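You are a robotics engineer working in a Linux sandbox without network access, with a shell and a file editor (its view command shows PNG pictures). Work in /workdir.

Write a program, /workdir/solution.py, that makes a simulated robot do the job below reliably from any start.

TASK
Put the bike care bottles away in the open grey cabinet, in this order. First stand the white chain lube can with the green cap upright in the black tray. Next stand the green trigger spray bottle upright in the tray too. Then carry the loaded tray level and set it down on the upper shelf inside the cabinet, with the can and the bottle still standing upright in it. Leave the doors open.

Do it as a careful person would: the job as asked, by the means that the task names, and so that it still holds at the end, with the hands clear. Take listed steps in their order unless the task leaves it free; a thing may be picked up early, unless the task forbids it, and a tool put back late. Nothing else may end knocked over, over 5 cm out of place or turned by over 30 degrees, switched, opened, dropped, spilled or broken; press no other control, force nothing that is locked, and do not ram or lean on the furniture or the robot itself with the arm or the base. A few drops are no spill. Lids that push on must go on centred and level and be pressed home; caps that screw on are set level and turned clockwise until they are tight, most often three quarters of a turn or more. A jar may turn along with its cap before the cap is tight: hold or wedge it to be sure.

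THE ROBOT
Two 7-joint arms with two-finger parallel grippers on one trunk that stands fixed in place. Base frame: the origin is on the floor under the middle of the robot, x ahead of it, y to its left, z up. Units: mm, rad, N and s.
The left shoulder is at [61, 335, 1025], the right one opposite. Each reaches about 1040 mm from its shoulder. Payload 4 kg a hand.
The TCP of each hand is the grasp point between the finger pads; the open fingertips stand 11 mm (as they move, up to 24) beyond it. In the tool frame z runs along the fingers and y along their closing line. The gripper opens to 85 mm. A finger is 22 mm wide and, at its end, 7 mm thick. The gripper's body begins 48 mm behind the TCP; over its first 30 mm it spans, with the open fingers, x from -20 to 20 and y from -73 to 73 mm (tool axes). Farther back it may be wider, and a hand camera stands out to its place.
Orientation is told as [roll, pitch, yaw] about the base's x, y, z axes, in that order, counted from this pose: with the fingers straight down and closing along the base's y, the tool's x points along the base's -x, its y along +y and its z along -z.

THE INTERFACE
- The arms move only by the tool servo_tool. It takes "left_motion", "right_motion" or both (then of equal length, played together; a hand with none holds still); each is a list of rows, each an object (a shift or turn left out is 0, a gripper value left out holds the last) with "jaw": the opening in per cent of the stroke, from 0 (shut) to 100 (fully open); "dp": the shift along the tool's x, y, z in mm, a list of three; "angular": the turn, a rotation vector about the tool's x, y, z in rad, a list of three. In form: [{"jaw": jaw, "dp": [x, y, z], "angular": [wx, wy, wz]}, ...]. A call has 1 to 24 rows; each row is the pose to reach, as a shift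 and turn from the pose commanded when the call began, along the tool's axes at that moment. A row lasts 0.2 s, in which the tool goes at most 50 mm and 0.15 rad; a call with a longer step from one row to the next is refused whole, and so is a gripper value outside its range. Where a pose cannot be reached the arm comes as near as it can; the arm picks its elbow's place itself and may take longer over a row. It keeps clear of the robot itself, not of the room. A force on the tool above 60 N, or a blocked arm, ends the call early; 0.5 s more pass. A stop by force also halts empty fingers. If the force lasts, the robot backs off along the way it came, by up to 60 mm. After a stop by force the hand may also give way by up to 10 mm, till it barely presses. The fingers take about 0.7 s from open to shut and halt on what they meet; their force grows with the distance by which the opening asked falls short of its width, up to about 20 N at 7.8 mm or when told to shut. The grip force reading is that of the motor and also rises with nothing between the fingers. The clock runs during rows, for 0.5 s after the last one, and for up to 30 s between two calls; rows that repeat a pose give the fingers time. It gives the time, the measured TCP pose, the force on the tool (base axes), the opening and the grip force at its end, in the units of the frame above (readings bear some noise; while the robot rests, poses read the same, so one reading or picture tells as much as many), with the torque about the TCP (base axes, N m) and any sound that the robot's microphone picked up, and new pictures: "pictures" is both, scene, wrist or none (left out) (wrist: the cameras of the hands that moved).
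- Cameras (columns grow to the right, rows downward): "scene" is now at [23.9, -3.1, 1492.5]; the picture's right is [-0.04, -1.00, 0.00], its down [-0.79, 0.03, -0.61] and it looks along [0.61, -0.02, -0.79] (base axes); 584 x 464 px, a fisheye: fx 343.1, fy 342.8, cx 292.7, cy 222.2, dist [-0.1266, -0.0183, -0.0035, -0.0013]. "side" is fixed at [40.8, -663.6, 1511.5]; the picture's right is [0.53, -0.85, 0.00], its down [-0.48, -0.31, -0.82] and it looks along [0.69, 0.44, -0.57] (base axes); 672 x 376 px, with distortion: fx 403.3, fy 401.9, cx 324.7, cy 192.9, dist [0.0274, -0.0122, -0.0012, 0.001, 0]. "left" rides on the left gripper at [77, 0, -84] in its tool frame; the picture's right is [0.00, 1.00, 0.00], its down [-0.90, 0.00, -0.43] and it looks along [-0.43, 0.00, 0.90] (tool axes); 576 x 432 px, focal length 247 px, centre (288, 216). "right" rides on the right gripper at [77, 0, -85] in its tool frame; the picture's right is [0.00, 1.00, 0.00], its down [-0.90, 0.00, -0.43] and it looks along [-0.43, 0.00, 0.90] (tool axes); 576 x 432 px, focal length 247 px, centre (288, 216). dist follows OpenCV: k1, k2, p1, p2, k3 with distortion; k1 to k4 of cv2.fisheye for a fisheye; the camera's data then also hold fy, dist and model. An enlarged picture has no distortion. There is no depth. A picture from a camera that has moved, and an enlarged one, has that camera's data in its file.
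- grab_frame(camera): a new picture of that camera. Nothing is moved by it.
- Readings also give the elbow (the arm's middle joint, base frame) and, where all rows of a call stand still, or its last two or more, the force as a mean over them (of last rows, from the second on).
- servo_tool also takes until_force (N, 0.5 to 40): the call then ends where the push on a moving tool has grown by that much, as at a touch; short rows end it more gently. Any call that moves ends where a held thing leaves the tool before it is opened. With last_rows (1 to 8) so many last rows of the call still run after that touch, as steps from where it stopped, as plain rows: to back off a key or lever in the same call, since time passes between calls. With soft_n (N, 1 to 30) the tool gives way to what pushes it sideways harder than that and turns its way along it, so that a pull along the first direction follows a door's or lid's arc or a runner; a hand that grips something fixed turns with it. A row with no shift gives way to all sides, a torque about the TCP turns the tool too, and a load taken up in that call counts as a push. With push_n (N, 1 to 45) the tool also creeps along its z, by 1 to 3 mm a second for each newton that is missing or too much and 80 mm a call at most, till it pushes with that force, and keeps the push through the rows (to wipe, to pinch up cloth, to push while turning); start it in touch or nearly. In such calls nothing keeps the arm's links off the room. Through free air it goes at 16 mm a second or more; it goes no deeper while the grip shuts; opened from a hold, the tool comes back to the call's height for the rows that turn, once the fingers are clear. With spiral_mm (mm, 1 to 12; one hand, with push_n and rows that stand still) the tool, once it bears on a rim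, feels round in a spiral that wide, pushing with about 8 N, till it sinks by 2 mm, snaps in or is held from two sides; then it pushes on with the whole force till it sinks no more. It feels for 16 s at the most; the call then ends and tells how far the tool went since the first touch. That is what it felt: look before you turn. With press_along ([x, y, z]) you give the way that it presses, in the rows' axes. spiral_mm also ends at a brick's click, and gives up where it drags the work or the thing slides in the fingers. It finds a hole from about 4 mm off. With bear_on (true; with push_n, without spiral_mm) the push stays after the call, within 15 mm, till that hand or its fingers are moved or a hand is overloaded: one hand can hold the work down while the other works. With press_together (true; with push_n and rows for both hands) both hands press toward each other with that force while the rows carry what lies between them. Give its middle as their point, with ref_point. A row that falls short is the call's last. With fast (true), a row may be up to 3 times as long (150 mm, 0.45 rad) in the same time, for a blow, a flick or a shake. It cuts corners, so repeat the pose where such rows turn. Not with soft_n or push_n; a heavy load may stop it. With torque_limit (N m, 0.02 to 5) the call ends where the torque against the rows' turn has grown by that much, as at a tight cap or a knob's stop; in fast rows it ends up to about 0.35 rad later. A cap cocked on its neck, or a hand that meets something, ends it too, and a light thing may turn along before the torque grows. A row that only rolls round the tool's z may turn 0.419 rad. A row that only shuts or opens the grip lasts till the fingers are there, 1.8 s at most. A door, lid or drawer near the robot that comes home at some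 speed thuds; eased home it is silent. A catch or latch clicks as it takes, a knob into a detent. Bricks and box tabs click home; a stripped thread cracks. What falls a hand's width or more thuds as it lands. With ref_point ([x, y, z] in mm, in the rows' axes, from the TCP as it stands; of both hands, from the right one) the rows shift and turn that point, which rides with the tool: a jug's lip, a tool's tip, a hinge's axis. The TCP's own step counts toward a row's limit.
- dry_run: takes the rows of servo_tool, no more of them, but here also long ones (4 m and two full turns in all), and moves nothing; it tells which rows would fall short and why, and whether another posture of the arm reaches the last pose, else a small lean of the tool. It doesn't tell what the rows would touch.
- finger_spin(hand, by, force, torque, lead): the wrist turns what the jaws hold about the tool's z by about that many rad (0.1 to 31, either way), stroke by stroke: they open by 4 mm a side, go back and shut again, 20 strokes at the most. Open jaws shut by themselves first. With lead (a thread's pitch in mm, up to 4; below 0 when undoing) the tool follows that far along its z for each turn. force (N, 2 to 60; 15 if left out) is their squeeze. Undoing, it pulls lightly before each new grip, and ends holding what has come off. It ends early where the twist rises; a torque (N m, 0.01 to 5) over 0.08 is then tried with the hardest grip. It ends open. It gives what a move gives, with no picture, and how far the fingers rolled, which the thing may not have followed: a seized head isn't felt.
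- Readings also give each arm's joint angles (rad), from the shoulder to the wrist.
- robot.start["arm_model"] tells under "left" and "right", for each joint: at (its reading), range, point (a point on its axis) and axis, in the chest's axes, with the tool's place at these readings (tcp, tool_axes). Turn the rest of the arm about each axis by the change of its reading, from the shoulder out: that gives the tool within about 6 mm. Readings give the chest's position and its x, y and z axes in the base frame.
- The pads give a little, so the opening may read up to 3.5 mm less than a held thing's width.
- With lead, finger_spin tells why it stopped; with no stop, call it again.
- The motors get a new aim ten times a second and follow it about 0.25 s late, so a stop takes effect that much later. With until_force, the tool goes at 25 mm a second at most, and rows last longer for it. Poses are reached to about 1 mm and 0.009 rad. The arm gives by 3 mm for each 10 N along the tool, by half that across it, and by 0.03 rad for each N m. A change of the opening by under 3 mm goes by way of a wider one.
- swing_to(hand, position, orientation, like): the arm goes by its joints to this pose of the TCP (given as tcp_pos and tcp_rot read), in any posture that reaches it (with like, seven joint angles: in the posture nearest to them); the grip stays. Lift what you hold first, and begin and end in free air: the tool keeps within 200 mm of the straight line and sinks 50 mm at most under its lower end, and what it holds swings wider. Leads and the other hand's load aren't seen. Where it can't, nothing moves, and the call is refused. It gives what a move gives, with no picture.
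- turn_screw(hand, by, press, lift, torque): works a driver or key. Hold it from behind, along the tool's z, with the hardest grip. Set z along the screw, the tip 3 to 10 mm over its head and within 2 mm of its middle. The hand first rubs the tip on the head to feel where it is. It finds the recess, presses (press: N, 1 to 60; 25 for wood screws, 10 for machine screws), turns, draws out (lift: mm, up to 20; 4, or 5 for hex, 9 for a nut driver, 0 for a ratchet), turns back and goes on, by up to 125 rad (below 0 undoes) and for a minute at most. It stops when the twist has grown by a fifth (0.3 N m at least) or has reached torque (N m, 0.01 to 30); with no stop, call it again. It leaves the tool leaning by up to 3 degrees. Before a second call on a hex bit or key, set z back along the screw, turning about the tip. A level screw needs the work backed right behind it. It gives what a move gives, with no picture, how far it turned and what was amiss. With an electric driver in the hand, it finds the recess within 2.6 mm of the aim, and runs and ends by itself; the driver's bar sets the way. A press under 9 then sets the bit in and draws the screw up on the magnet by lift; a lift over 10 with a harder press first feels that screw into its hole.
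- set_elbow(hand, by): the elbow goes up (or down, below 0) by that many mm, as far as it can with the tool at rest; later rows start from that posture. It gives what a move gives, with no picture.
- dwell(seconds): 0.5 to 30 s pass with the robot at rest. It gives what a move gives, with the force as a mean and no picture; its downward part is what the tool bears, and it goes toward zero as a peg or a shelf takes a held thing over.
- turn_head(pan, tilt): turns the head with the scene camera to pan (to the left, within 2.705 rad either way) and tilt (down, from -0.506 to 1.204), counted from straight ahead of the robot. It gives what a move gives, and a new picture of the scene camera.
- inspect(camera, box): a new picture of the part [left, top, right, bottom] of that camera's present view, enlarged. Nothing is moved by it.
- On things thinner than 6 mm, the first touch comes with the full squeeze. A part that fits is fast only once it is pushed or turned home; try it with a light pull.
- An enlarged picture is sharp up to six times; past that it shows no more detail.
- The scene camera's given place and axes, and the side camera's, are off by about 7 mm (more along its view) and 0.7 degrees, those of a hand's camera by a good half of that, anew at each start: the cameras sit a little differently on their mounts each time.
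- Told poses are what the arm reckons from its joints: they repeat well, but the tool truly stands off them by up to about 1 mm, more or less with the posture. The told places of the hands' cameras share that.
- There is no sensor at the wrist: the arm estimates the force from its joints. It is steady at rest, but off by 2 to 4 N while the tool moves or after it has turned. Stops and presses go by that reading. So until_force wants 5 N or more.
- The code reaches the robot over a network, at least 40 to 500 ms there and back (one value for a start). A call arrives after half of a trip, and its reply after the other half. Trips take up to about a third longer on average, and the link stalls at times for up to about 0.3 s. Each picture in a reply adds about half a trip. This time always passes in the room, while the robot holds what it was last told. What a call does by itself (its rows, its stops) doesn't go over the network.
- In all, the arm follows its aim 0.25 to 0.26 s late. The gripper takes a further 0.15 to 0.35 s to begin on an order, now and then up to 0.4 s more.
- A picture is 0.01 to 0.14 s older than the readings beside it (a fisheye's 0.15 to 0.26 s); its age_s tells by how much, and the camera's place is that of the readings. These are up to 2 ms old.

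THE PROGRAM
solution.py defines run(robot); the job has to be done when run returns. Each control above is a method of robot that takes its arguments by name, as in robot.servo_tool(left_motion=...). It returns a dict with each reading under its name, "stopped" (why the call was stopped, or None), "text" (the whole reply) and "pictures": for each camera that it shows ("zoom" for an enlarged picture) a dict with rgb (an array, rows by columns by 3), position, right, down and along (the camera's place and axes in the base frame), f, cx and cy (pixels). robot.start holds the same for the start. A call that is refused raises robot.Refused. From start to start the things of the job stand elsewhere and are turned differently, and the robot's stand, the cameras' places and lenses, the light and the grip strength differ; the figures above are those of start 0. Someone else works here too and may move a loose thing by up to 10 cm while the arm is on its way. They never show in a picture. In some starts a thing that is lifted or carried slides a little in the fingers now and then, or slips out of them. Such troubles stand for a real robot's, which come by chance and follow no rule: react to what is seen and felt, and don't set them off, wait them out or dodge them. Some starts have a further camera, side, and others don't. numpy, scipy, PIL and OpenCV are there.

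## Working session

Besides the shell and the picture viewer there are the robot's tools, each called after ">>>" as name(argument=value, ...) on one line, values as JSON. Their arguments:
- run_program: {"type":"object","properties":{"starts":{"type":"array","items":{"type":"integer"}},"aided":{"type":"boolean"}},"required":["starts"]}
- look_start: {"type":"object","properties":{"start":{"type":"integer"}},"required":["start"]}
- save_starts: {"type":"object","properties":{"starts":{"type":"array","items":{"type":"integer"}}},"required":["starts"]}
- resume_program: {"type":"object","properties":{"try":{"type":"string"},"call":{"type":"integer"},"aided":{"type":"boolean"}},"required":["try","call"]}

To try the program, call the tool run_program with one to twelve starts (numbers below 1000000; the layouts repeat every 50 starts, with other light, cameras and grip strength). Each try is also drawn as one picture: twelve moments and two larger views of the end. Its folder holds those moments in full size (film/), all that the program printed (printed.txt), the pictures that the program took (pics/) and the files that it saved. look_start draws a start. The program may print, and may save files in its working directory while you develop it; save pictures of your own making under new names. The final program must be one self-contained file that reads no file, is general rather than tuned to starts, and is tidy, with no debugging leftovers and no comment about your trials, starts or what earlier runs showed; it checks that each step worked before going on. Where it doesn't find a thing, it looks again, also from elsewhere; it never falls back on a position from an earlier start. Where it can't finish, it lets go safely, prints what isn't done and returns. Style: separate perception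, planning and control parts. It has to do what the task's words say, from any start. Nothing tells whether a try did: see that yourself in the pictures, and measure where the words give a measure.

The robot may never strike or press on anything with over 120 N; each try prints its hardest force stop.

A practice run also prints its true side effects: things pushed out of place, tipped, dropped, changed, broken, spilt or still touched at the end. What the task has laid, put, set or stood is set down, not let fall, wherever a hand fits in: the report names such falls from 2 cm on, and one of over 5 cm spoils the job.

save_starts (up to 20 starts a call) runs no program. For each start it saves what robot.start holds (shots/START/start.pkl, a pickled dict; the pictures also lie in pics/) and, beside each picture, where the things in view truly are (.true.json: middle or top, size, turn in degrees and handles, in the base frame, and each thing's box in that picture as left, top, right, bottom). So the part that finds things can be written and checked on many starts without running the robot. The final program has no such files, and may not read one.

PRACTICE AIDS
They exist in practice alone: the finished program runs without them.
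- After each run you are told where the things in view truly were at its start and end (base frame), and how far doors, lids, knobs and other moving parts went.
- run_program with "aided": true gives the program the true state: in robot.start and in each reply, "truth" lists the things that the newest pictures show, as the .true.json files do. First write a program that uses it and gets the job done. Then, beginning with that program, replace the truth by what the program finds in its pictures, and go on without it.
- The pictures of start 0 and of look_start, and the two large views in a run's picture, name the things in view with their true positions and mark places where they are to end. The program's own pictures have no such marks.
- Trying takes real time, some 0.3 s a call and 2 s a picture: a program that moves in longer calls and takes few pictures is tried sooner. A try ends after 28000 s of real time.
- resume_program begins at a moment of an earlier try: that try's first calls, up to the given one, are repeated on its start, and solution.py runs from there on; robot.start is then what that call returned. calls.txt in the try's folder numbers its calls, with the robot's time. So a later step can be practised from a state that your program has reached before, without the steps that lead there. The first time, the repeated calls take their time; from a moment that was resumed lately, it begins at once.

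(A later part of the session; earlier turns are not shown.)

>>> run_program(starts=[243,244,245,246,247,248,249,250,252,254,260,365])

```text
start 243: the program ran to its end; ended at 302 s after 226 calls; force stops 0; side effects: none; picture: runs/064_start243/film.png
truly, at the start (base frame, mm): chain lube can middle [766.0, 84.0, 981.0], turned 164.0 degrees; gear tray top [792.0, -109.0, 903.0], turned 123.0 degrees; bike cleaner bottle middle [804.0, -424.0, 1012.0], turned -164.0 degrees; gear tray middle [792.0, -109.0, 917.0], turned 123.0 degrees; top garage cabinet shelf top [777.0, -120.0, 482.0], turned -90.0 degrees; grease remover jug middle [790.0, 550.0, 1094.0], turned -90.0 degrees; lid middle [790.0, 550.0, 1220.0], turned -90.0 degrees; top tool cabinet drawer middle [662.0, 750.0, 872.0], slid to 0.0 (shut 0.0, open 375.0); second tool cabinet drawer middle [662.0, 750.0, 779.0], slid to 0.0 (shut 0.0, open 375.0); microfibre cloth middle [760.0, 879.0, 963.0], its own corners [[929.0, 1044.0, 963.0], [605.0, 1046.0, 964.0], [597.0, 723.0, 963.0], [920.0, 721.0, 965.0]], 100% lying open
truly, at the end (base frame, mm): chain lube can middle [723.0, 9.0, 567.0], turned 164.0 degrees; bike cleaner bottle middle [648.0, 9.0, 598.0], turned 178.0 degrees; gear tray middle [675.0, 9.0, 499.0], turned 90.0 degrees; top garage cabinet shelf top [777.0, -120.0, 482.0], turned -90.0 degrees; bike cleaner bottle trigger middle [678.0, 8.0, 666.0], turned to -0.0 degrees (shut 0.0, open 20.0); lid middle [723.0, 9.0, 639.0], turned 164.0 degrees; left garage cabinet door middle [369.0, 265.0, 470.0], turned to 105.0 degrees (shut 0.0, open 105.0); masking tape middle [826.0, -224.0, 494.0], turned -88.0 degrees; funnel middle [836.0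, 22.0, 544.0], turned -96.0 degrees
truly, parts that move: top tool cabinet drawer slides from 0 (shut) to 375 (open) mm: 0 at the start, 0 to 0 on the way, 0 at the end; second tool cabinet drawer slides from 0 (shut) to 375 (open) mm: 0 at the start, 0 to 0 on the way, 0 at the end; bike cleaner bottle trigger turns from 0 (shut) to 20 (open) degrees: -0 at the start, -0 to -0 on the way, -0 at the end; left garage cabinet door turns from 0 (shut) to 105 (open) degrees: 105 at the start, 105 to 105 on the way, 105 at the end
The loaded tray stands on the upper shelf.

start 244: the program ran to its end; ended at 316 s after 258 calls; force stops 0; side effects: none; picture: runs/064_start244/film.png
truly, at the start (base frame, mm): chain lube can middle [648.0, -9.0, 981.0], turned 80.0 degrees; gear tray top [708.0, -216.0, 903.0], turned 113.0 degrees; bike cleaner bottle middle [634.0, -412.0, 1012.0], turned -50.0 degrees; gear tray middle [708.0, -216.0, 917.0], turned 113.0 degrees; top garage cabinet shelf top [777.0, -170.0, 482.0], turned -90.0 degrees; bike cleaner bottle trigger middle [615.0, -388.0, 1080.0], turned to -0.0 degrees (shut 0.0, open 20.0); lid middle [648.0, -9.0, 1053.0], turned 80.0 degrees
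truly, at the end (base frame, mm): chain lube can middle [724.0, -58.0, 567.0], turned 96.0 degrees; gear tray top [674.0, -58.0, 485.0], turned 91.0 degrees; bike cleaner bottle middle [632.0, -60.0, 598.0], turned -2.0 degrees; gear tray middle [674.0, -58.0, 499.0], turned 91.0 degrees; top garage cabinet shelf top [777.0, -170.0, 482.0], turned -90.0 degrees; bike cleaner bottle trigger middle [601.0, -59.0, 666.0], turned to -0.0 degrees (shut 0.0, open 20.0); lid middle [724.0, -58.0, 639.0], turned 96.0 degrees; masking tape middle [826.0, -274.0, 494.0], turned -88.0 degrees; funnel middle [836.0, -93.0, 544.0], turned -96.0 degrees; left garage cabinet door middle [369.0, 215.0, 470.0], turned to 105.0 degrees (shut 0.0, open 105.0)
truly, parts that move: bike cleaner bottle trigger turns from 0 (shut) to 20 (open) degrees: -0 at the start, -0 to -0 on the way, -0 at the end; left garage cabinet door turns from 0 (shut) to 105 (open) degrees: 105 at the start, 105 to 105 on the way, 105 at the end; right garage cabinet door turns from 0 (shut) to 105 (open) degrees: 105 at the start, 105 to 105 on the way, 105 at the end
Setback: the tray is no longer where it was.
The loaded tray stands on the upper shelf.

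start 245: the program ran to its end; ended at 248 s after 184 calls; force stops 0; side effects: none; picture: runs/064_start245/film.png
truly, at the start (base frame, mm): chain lube can middle [781.0, 207.0, 981.0], turned -54.0 degrees; gear tray top [798.0, 3.0, 903.0], turned 102.0 degrees; bike cleaner bottle middle [890.0, -234.0, 1012.0], turned -146.0 degrees; gear tray middle [798.0, 3.0, 917.0], turned 102.0 degrees; top garage cabinet shelf top [777.0, -120.0, 482.0], turned -90.0 degrees
truly, at the end (base frame, mm): chain lube can middle [724.0, -116.0, 567.0], turned -68.0 degrees; gear tray top [675.0, -116.0, 485.0], turned 90.0 degrees; bike cleaner bottle middle [647.0, -115.0, 598.0], turned 179.0 degrees; gear tray middle [675.0, -116.0, 499.0], turned 90.0 degrees; top garage cabinet shelf top [777.0, -120.0, 482.0], turned -90.0 degrees; bike cleaner bottle trigger middle [678.0, -116.0, 666.0], turned to -0.0 degrees (shut 0.0, open 20.0); lid middle [724.0, -116.0, 639.0], turned -68.0 degrees; masking tape middle [826.0, -224.0, 494.0], turned -88.0 degrees; funnel middle [836.0, 70.0, 544.0], turned -96.0 degrees; left garage cabinet door middle [369.0, 265.0, 470.0], turned to 105.0 degrees (shut 0.0, open 105.0); right garage cabinet door middle [369.0, -506.0, 470.0], turned to 105.0 degrees (shut 0.0, open 105.0)
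truly, parts that move: bike cleaner bottle trigger turns from 0 (shut) to 20 (open) degrees: -0 at the start, -0 to -0 on the way, -0 at the end; left garage cabinet door turns from 0 (shut) to 105 (open) degrees: 105 at the start, 105 to 105 on the way, 105 at the end; right garage cabinet door turns from 0 (shut) to 105 (open) degrees: 105 at the start, 105 to 105 on the way, 105 at the end
The loaded tray stands on the upper shelf.

start 246: the program ran to its end; ended at 386 s after 245 calls; force stops 0; side effects: none; picture: runs/064_start246/film.png
truly, at the start (base frame, mm): chain lube can middle [647.0, 94.0, 981.0], turned 93.0 degrees; gear tray top [840.0, 61.0, 903.0], turned -157.0 degrees; bike cleaner bottle middle [643.0, -445.0, 1012.0], turned -15.0 degrees; gear tray middle [840.0, 61.0, 917.0], turned -157.0 degrees; top garage cabinet shelf top [777.0, -120.0, 482.0], turned -90.0 degrees; lid middle [647.0, 94.0, 1053.0], turned 93.0 degrees; bike cleaner bottle trigger middle [613.0, -437.0, 1080.0], turned to -0.0 degrees (shut 0.0, open 20.0)
truly, at the end (base frame, mm): chain lube can middle [722.0, -85.0, 567.0], turned 79.0 degrees; gear tray top [673.0, -86.0, 485.0], turned 91.0 degrees; bike cleaner bottle middle [628.0, -86.0, 598.0], turned -1.0 degrees; gear tray middle [673.0, -86.0, 499.0], turned 91.0 degrees; top garage cabinet shelf top [777.0, -120.0, 482.0], turned -90.0 degrees; bike cleaner bottle trigger middle [597.0, -85.0, 666.0], turned to -0.0 degrees (shut 0.0, open 20.0); lid middle [722.0, -85.0, 639.0], turned 79.0 degrees; masking tape middle [826.0, -224.0, 494.0], turned -88.0 degrees; funnel middle [836.0, 39.0, 544.0], turned -96.0 degrees; left garage cabinet door middle [369.0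, 265.0, 470.0], turned to 105.0 degrees (shut 0.0, open 105.0); right garage cabinet door middle [369.0, -506.0, 470.0], turned to 105.0 degrees (shut 0.0, open 105.0)
truly, parts that move: bike cleaner bottle trigger turns from 0 (shut) to 20 (open) degrees: -0 at the start, -0 to -0 on the way, -0 at the end; top tool cabinet drawer slides from 0 (shut) to 375 (open) mm: 0 at the start, 0 to 0 on the way, 0 at the end; left garage cabinet door turns from 0 (shut) to 105 (open) degrees: 105 at the start, 105 to 105 on the way, 105 at the end; right garage cabinet door turns from 0 (shut) to 105 (open) degrees: 105 at the start, 105 to 105 on the way, 105 at the end
The loaded tray stands on the upper shelf.

start 247: the program ran to its end; ended at 245 s after 186 calls; force stops 0; side effects: none; picture: runs/064_start247/film.png
truly, at the start (base frame, mm): chain lube can middle [850.0, 89.0, 981.0], turned -78.0 degrees; gear tray top [644.0, -97.0, 903.0], turned 126.0 degrees; bike cleaner bottle middle [804.0, -366.0, 1012.0], turned 117.0 degrees; gear tray middle [644.0, -97.0, 917.0], turned 126.0 degrees; top garage cabinet shelf top [777.0, -120.0, 482.0], turned -90.0 degrees; lid middle [850.0, 89.0, 1053.0], turned -78.0 degrees
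truly, at the end (base frame, mm): chain lube can middle [721.0, -85.0, 567.0], turned -103.0 degrees; gear tray top [672.0, -86.0, 485.0], turned 92.0 degrees; bike cleaner bottle middle [645.0, -87.0, 598.0], turned -179.0 degrees; gear tray middle [672.0, -86.0, 499.0], turned 92.0 degrees; top garage cabinet shelf top [777.0, -120.0, 482.0], turned -90.0 degrees; bike cleaner bottle trigger middle [675.0, -86.0, 666.0], turned to -0.0 degrees (shut 0.0, open 20.0); lid middle [721.0, -85.0, 639.0], turned -103.0 degrees; masking tape middle [826.0, -224.0, 494.0], turned -88.0 degrees; funnel middle [836.0, -36.0, 544.0], turned -96.0 degrees; left garage cabinet door middle [369.0, 265.0, 470.0], turned to 105.0 degrees (shut 0.0, open 105.0); right garage cabinet door middle [369.0, -506.0, 470.0], turned to 105.0 degrees (shut 0.0, open 105.0)
truly, parts that move: bike cleaner bottle trigger turns from 0 (shut) to 20 (open) degrees: -0 at the start, -0 to -0 on the way, -0 at the end; left garage cabinet door turns from 0 (shut) to 105 (open) degrees: 105 at the start, 105 to 105 on the way, 105 at the end; right garage cabinet door turns from 0 (shut) to 105 (open) degrees: 105 at the start, 105 to 105 on the way, 105 at the end
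The loaded tray stands on the upper shelf.

start 248: the program ran to its end; ended at 386 s after 238 calls; force stops 0; side effects: none; picture: runs/064_start248/film.png
truly, at the start (base frame, mm): chain lube can middle [741.0, 128.0, 981.0], turned -136.0 degrees; gear tray top [882.0, -95.0, 903.0], turned 86.0 degrees; bike cleaner bottle middle [731.0, -303.0, 1012.0], turned 123.0 degrees; gear tray middle [882.0, -95.0, 917.0], turned 86.0 degrees; top garage cabinet shelf top [777.0, -170.0, 482.0], turned -90.0 degrees; lid middle [741.0, 128.0, 1053.0], turned -136.0 degrees
truly, at the end (base frame, mm): chain lube can middle [734.0, -106.0, 567.0], turned -145.0 degrees; gear tray top [687.0, -100.0, 485.0], turned 80.0 degrees; bike cleaner bottle middle [659.0, -93.0, 598.0], turned 170.0 degrees; gear tray middle [687.0, -100.0, 499.0], turned 80.0 degrees; top garage cabinet shelf top [777.0, -170.0, 482.0], turned -90.0 degrees; bike cleaner bottle trigger middle [689.0, -98.0, 666.0], turned to -0.0 degrees (shut 0.0, open 20.0); lid middle [734.0, -106.0, 639.0], turned -145.0 degrees; masking tape middle [826.0, -274.0, 494.0], turned -88.0 degrees; left garage cabinet door middle [369.0, 215.0, 470.0], turned to 105.0 degrees (shut 0.0, open 105.0); funnel middle [836.0, 29.0, 544.0], turned -96.0 degrees; right garage cabinet door middle [369.0, -556.0, 470.0], turned to 105.0 degrees (shut 0.0, open 105.0)
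truly, parts that move: bike cleaner bottle trigger turns from 0 (shut) to 20 (open) degrees: -0 at the start, -0 to -0 on the way, -0 at the end; left garage cabinet door turns from 0 (shut) to 105 (open) degrees: 105 at the start, 105 to 105 on the way, 105 at the end; right garage cabinet door turns from 0 (shut) to 105 (open) degrees: 105 at the start, 105 to 105 on the way, 105 at the end
The loaded tray stands on the upper shelf.

start 249: the program ran to its end; ended at 262 s after 207 calls; force stops 0; side effects: none; picture: runs/064_start249/film.png
truly, at the start (base frame, mm): chain lube can middle [637.0, 217.0, 981.0], turned 86.0 degrees; gear tray top [682.0, -105.0, 903.0], turned 105.0 degrees; bike cleaner bottle middle [862.0, -351.0, 1012.0], turned 52.0 degrees; gear tray middle [682.0, -105.0, 917.0], turned 105.0 degrees; top garage cabinet shelf top [777.0, -120.0, 482.0], turned -90.0 degrees; lid middle [637.0, 217.0, 1053.0], turned 86.0 degrees
truly, at the end (base frame, mm): chain lube can middle [722.0, -101.0, 567.0], turned 67.0 degrees; gear tray top [673.0, -101.0, 485.0], turned 90.0 degrees; bike cleaner bottle middle [629.0, -100.0, 598.0], turned -7.0 degrees; gear tray middle [673.0, -101.0, 499.0], turned 90.0 degrees; top garage cabinet shelf top [777.0, -120.0, 482.0], turned -90.0 degrees; bike cleaner bottle trigger middle [599.0, -96.0, 666.0], turned to -0.0 degrees (shut 0.0, open 20.0); lid middle [722.0, -101.0, 639.0], turned 67.0 degrees; masking tape middle [826.0, -224.0, 494.0], turned -88.0 degrees; funnel middle [836.0, 49.0, 544.0], turned -96.0 degrees; left garage cabinet door middle [369.0, 265.0, 470.0], turned to 105.0 degrees (shut 0.0, open 105.0); right garage cabinet door middle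 [369.0, -506.0, 470.0], turned to 105.0 degrees (shut 0.0, open 105.0)
truly, parts that move: bike cleaner bottle trigger turns from 0 (shut) to 20 (open) degrees: -0 at the start, -0 to -0 on the way, -0 at the end; left garage cabinet door turns from 0 (shut) to 105 (open) degrees: 105 at the start, 105 to 105 on the way, 105 at the end; right garage cabinet door turns from 0 (shut) to 105 (open) degrees: 105 at the start, 105 to 105 on the way, 105 at the end
The bottle slid in the fingers; gripping it again.
The loaded tray stands on the upper shelf.

start 250: the program ran to its end; ended at 313 s after 187 calls; force stops 0; side effects: none; picture: runs/064_start250/film.png
truly, at the start (base frame, mm): chain lube can middle [851.0, -21.0, 981.0], turned -170.0 degrees; gear tray top [637.0, -148.0, 903.0], turned 110.0 degrees; bike cleaner bottle middle [875.0, -400.0, 1012.0], turned -172.0 degrees; gear tray middle [637.0, -148.0, 917.0], turned 110.0 degrees; top garage cabinet shelf top [777.0, -120.0, 482.0], turned -90.0 degrees
truly, at the end (base frame, mm): chain lube can middle [734.0, 45.0, 567.0], turned -170.0 degrees; gear tray top [689.0, 34.0, 485.0], turned 101.0 degrees; bike cleaner bottle middle [661.0, 29.0, 598.0], turned -170.0 degrees; gear tray middle [689.0, 34.0, 499.0], turned 101.0 degrees; top garage cabinet shelf top [777.0, -120.0, 482.0], turned -90.0 degrees; bike cleaner bottle trigger middle [691.0, 34.0, 666.0], turned to -0.0 degrees (shut 0.0, open 20.0); lid middle [734.0, 45.0, 639.0], turned -170.0 degrees; left garage cabinet door middle [369.0, 265.0, 470.0], turned to 105.0 degrees (shut 0.0, open 105.0); masking tape middle [826.0, -224.0, 494.0], turned -88.0 degrees; funnel middle [864.0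, -7.0, 544.0], turned -96.0 degrees
truly, parts that move: bike cleaner bottle trigger turns from 0 (shut) to 20 (open) degrees: -0 at the start, -0 to -0 on the way, -0 at the end; left garage cabinet door turns from 0 (shut) to 105 (open) degrees: 105 at the start, 105 to 105 on the way, 105 at the end
The loaded tray stands on the upper shelf.

start 252: the program ran to its end; ended at 310 s after 225 calls; force stops 0; side effects: none; picture: runs/064_start252/film.png
truly, at the start (base frame, mm): chain lube can middle [662.0, 133.0, 981.0], turned -67.0 degrees; gear tray top [855.0, 58.0, 903.0], turned -110.0 degrees; bike cleaner bottle middle [640.0, -201.0, 1012.0], turned -23.0 degrees; gear tray middle [855.0, 58.0, 917.0], turned -110.0 degrees; top garage cabinet shelf top [777.0, -120.0, 482.0], turned -90.0 degrees; bike cleaner bottle trigger middle [612.0, -189.0, 1080.0], turned to -0.0 degrees (shut 0.0, open 20.0); lid middle [662.0, 133.0, 1053.0], turned -67.0 degrees
truly, at the end (base frame, mm): chain lube can middle [721.0, -114.0, 567.0], turned -68.0 degrees; gear tray top [673.0, -112.0, 485.0], turned -92.0 degrees; bike cleaner bottle middle [629.0, -109.0, 598.0], turned -2.0 degrees; gear tray middle [673.0, -112.0, 499.0], turned -92.0 degrees; top garage cabinet shelf top [777.0, -120.0, 482.0], turned -90.0 degrees; bike cleaner bottle trigger middle [599.0, -108.0, 666.0], turned to -0.0 degrees (shut 0.0, open 20.0); lid middle [721.0, -114.0, 639.0], turned -68.0 degrees; masking tape middle [826.0, -224.0, 494.0], turned -88.0 degrees; funnel middle [870.0, -7.0, 544.0], turned -96.0 degrees; left garage cabinet door middle [369.0, 265.0, 470.0], turned to 105.0 degrees (shut 0.0, open 105.0); right garage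 cabinet door middle [369.0, -506.0, 470.0], turned to 105.0 degrees (shut 0.0, open 105.0)
truly, parts that move: bike cleaner bottle trigger turns from 0 (shut) to 20 (open) degrees: -0 at the start, -0 to -0 on the way, -0 at the end; left garage cabinet door turns from 0 (shut) to 105 (open) degrees: 105 at the start, 105 to 105 on the way, 105 at the end; right garage cabinet door turns from 0 (shut) to 105 (open) degrees: 105 at the start, 105 to 105 on the way, 105 at the end
The loaded tray stands on the upper shelf.

start 254: the program ran to its end; ended at 291 s after 189 calls; force stops 0; side effects: none; picture: runs/064_start254/film.png
truly, at the start (base frame, mm): chain lube can middle [789.0, 120.0, 981.0], turned -48.0 degrees; gear tray top [767.0, -80.0, 903.0], turned -114.0 degrees; bike cleaner bottle middle [812.0, -321.0, 1012.0], turned -157.0 degrees; gear tray middle [767.0, -80.0, 917.0], turned -114.0 degrees; top garage cabinet shelf top [777.0, -120.0, 482.0], turned -90.0 degrees; bike cleaner bottle trigger middle [840.0, -309.0, 1080.0], turned to -0.0 degrees (shut 0.0, open 20.0); lid middle [789.0, 120.0, 1053.0], turned -48.0 degrees
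truly, at the end (base frame, mm): chain lube can middle [735.0, -105.0, 567.0], turned -30.0 degrees; gear tray top [688.0, -99.0, 485.0], turned -101.0 degrees; bike cleaner bottle middle [660.0, -94.0, 598.0], turned 168.0 degrees; gear tray middle [688.0, -99.0, 499.0], turned -101.0 degrees; top garage cabinet shelf top [777.0, -120.0, 482.0], turned -90.0 degrees; bike cleaner bottle trigger middle [690.0, -101.0, 666.0], turned to -0.0 degrees (shut 0.0, open 20.0); lid middle [735.0, -105.0, 639.0], turned -30.0 degrees; funnel middle [836.0, 56.0, 544.0], turned -96.0 degrees; masking tape middle [826.0, -224.0, 494.0], turned -88.0 degrees; left garage cabinet door middle [369.0, 265.0, 470.0], turned to 105.0 degrees (shut 0.0, open 105.0); right garage cabinet door middle [369.0, -506.0, 470.0], turned to 105.0 degrees (shut 0.0, open 105.0)
truly, parts that move: bike cleaner bottle trigger turns from 0 (shut) to 20 (open) degrees: -0 at the start, -0 to -0 on the way, -0 at the end; left garage cabinet door turns from 0 (shut) to 105 (open) degrees: 105 at the start, 105 to 105 on the way, 105 at the end; right garage cabinet door turns from 0 (shut) to 105 (open) degrees: 105 at the start, 105 to 105 on the way, 105 at the end
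The loaded tray stands on the upper shelf.

start 260: the program ran to its end; ended at 294 s after 231 calls; force stops 0; side effects: none; picture: runs/064_start260/film.png
truly, at the start (base frame, mm): chain lube can middle [738.0, 115.0, 981.0], turned -40.0 degrees; gear tray top [734.0, -179.0, 903.0], turned 1.0 degrees; bike cleaner bottle middle [674.0, -392.0, 1012.0], turned -116.0 degrees; gear tray middle [734.0, -179.0, 917.0], turned 1.0 degrees; top garage cabinet shelf top [777.0, -120.0, 482.0], turned -90.0 degrees; grease remover jug middle [790.0, 550.0, 1094.0], turned -90.0 degrees; bike cleaner bottle trigger middle [687.0, -364.0, 1080.0], turned to -0.0 degrees (shut 0.0, open 20.0); lid middle [790.0, 550.0, 1220.0], turned -90.0 degrees; top tool cabinet drawer middle [662.0, 750.0, 872.0], slid to 0.0 (shut 0.0, open 375.0); second tool cabinet drawer middle [662.0, 750.0, 779.0], slid to 0.0 (shut 0.0, open 375.0)
truly, at the end (base frame, mm): chain lube can middle [725.0, -161.0, 567.0], turned -41.0 degrees; gear tray top [675.0, -161.0, 485.0], turned 89.0 degrees; bike cleaner bottle middle [649.0, -160.0, 598.0], turned 179.0 degrees; gear tray middle [675.0, -161.0, 499.0], turned 89.0 degrees; top garage cabinet shelf top [777.0, -120.0, 482.0], turned -90.0 degrees; bike cleaner bottle trigger middle [680.0, -161.0, 666.0], turned to -0.0 degrees (shut 0.0, open 20.0); lid middle [725.0, -161.0, 639.0], turned -41.0 degrees; funnel middle [797.0, -7.0, 544.0], turned -96.0 degrees; masking tape middle [832.0, -224.0, 494.0], turned -87.0 degrees; right garage cabinet door middle [369.0, -506.0, 470.0], turned to 105.0 degrees (shut 0.0, open 105.0); left garage cabinet door middle [369.0, 265.0, 470.0], turned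 to 105.0 degrees (shut 0.0, open 105.0)
truly, parts that move: bike cleaner bottle trigger turns from 0 (shut) to 20 (open) degrees: -0 at the start, -0 to -0 on the way, -0 at the end; top tool cabinet drawer slides from 0 (shut) to 375 (open) mm: 0 at the start, 0 to 0 on the way, 0 at the end; second tool cabinet drawer slides from 0 (shut) to 375 (open) mm: 0 at the start, 0 to 0 on the way, 0 at the end; left garage cabinet door turns from 0 (shut) to 105 (open) degrees: 105 at the start, 105 to 105 on the way, 105 at the end; right garage cabinet door turns from 0 (shut) to 105 (open) degrees: 105 at the start, 105 to 105 on the way, 105 at the end
The loaded tray stands on the upper shelf.

start 365: the program ran to its end; ended at 324 s after 225 calls; force stops 0; side effects: none; picture: runs/064_start365/film.png
truly, at the start (base frame, mm): chain lube can middle [613.0, -363.0, 981.0], turned -102.0 degrees; gear tray top [448.0, -448.0, 903.0], turned 123.0 degrees; bike cleaner bottle middle [222.0, -798.0, 1012.0], turned -70.0 degrees; gear tray middle [448.0, -448.0, 917.0], turned 123.0 degrees; top garage cabinet shelf top [429.0, -599.0, 482.0], turned -135.0 degrees; bike cleaner bottle trigger middle [211.0, -769.0, 1080.0], turned to -0.0 degrees (shut 0.0, open 20.0); lid middle [613.0, -363.0, 1053.0], turned -102.0 degrees
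truly, at the end (base frame, mm): chain lube can middle [490.0, -459.0, 567.0], turned -102.0 degrees; gear tray top [435.0, -451.0, 485.0], turned 46.0 degrees; bike cleaner bottle middle [402.0, -421.0, 598.0], turned -42.0 degrees; gear tray middle [435.0, -451.0, 499.0], turned 46.0 degrees; top garage cabinet shelf top [429.0, -599.0, 482.0], turned -135.0 degrees; bike cleaner bottle trigger middle [379.0, -401.0, 666.0], turned to -0.0 degrees (shut 0.0, open 20.0); lid middle [490.0, -459.0, 639.0], turned -102.0 degrees; left garage cabinet door middle [414.0, -38.0, 470.0], turned to 105.0 degrees (shut 0.0, open 105.0); funnel middle [509.0, -602.0, 544.0], turned -141.0 degrees; masking tape middle [391.0, -707.0, 494.0], turned -133.0 degrees
truly, parts that move: bike cleaner bottle trigger turns from 0 (shut) to 20 (open) degrees: -0 at the start, -0 to -0 on the way, -0 at the end; left garage cabinet door turns from 0 (shut) to 105 (open) degrees: 105 at the start, 105 to 105 on the way, 105 at the end
The loaded tray stands on the upper shelf.
```

```bash
cd /workdir && md5sum solution.py dev/solution_060.py && grep -nE "open\(|pickle|truth|/workdir|import " solution.py; echo "slips:"; grep -lE 'slid|slipping' runs/06[014]_start*/printed.txt | sed 's/.*start//; s,/.*,,' | tr '\n' ' '; echo; echo "astray:"; grep -l 'astray' runs/06[014]_start*/printed.txt | sed 's/.*start//; s,/.*,,' | tr '\n' ' '; echo; echo "done:"; grep -l 'stands on the upper shelf' runs/06[014]_start*/printed.txt | wc -l
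```

```text
14657ac1a5e94e957dfbb59adb52d118  solution.py
14657ac1a5e94e957dfbb59adb52d118  dev/solution_060.py
10:import contextlib
11:import itertools
12:from collections import namedtuple
14:import cv2
15:import numpy as np
16:from scipy.spatial.transform import Rotation
slips:
224 225 228 229 234 235 237 249 
astray:
235 258 
done:
36
```

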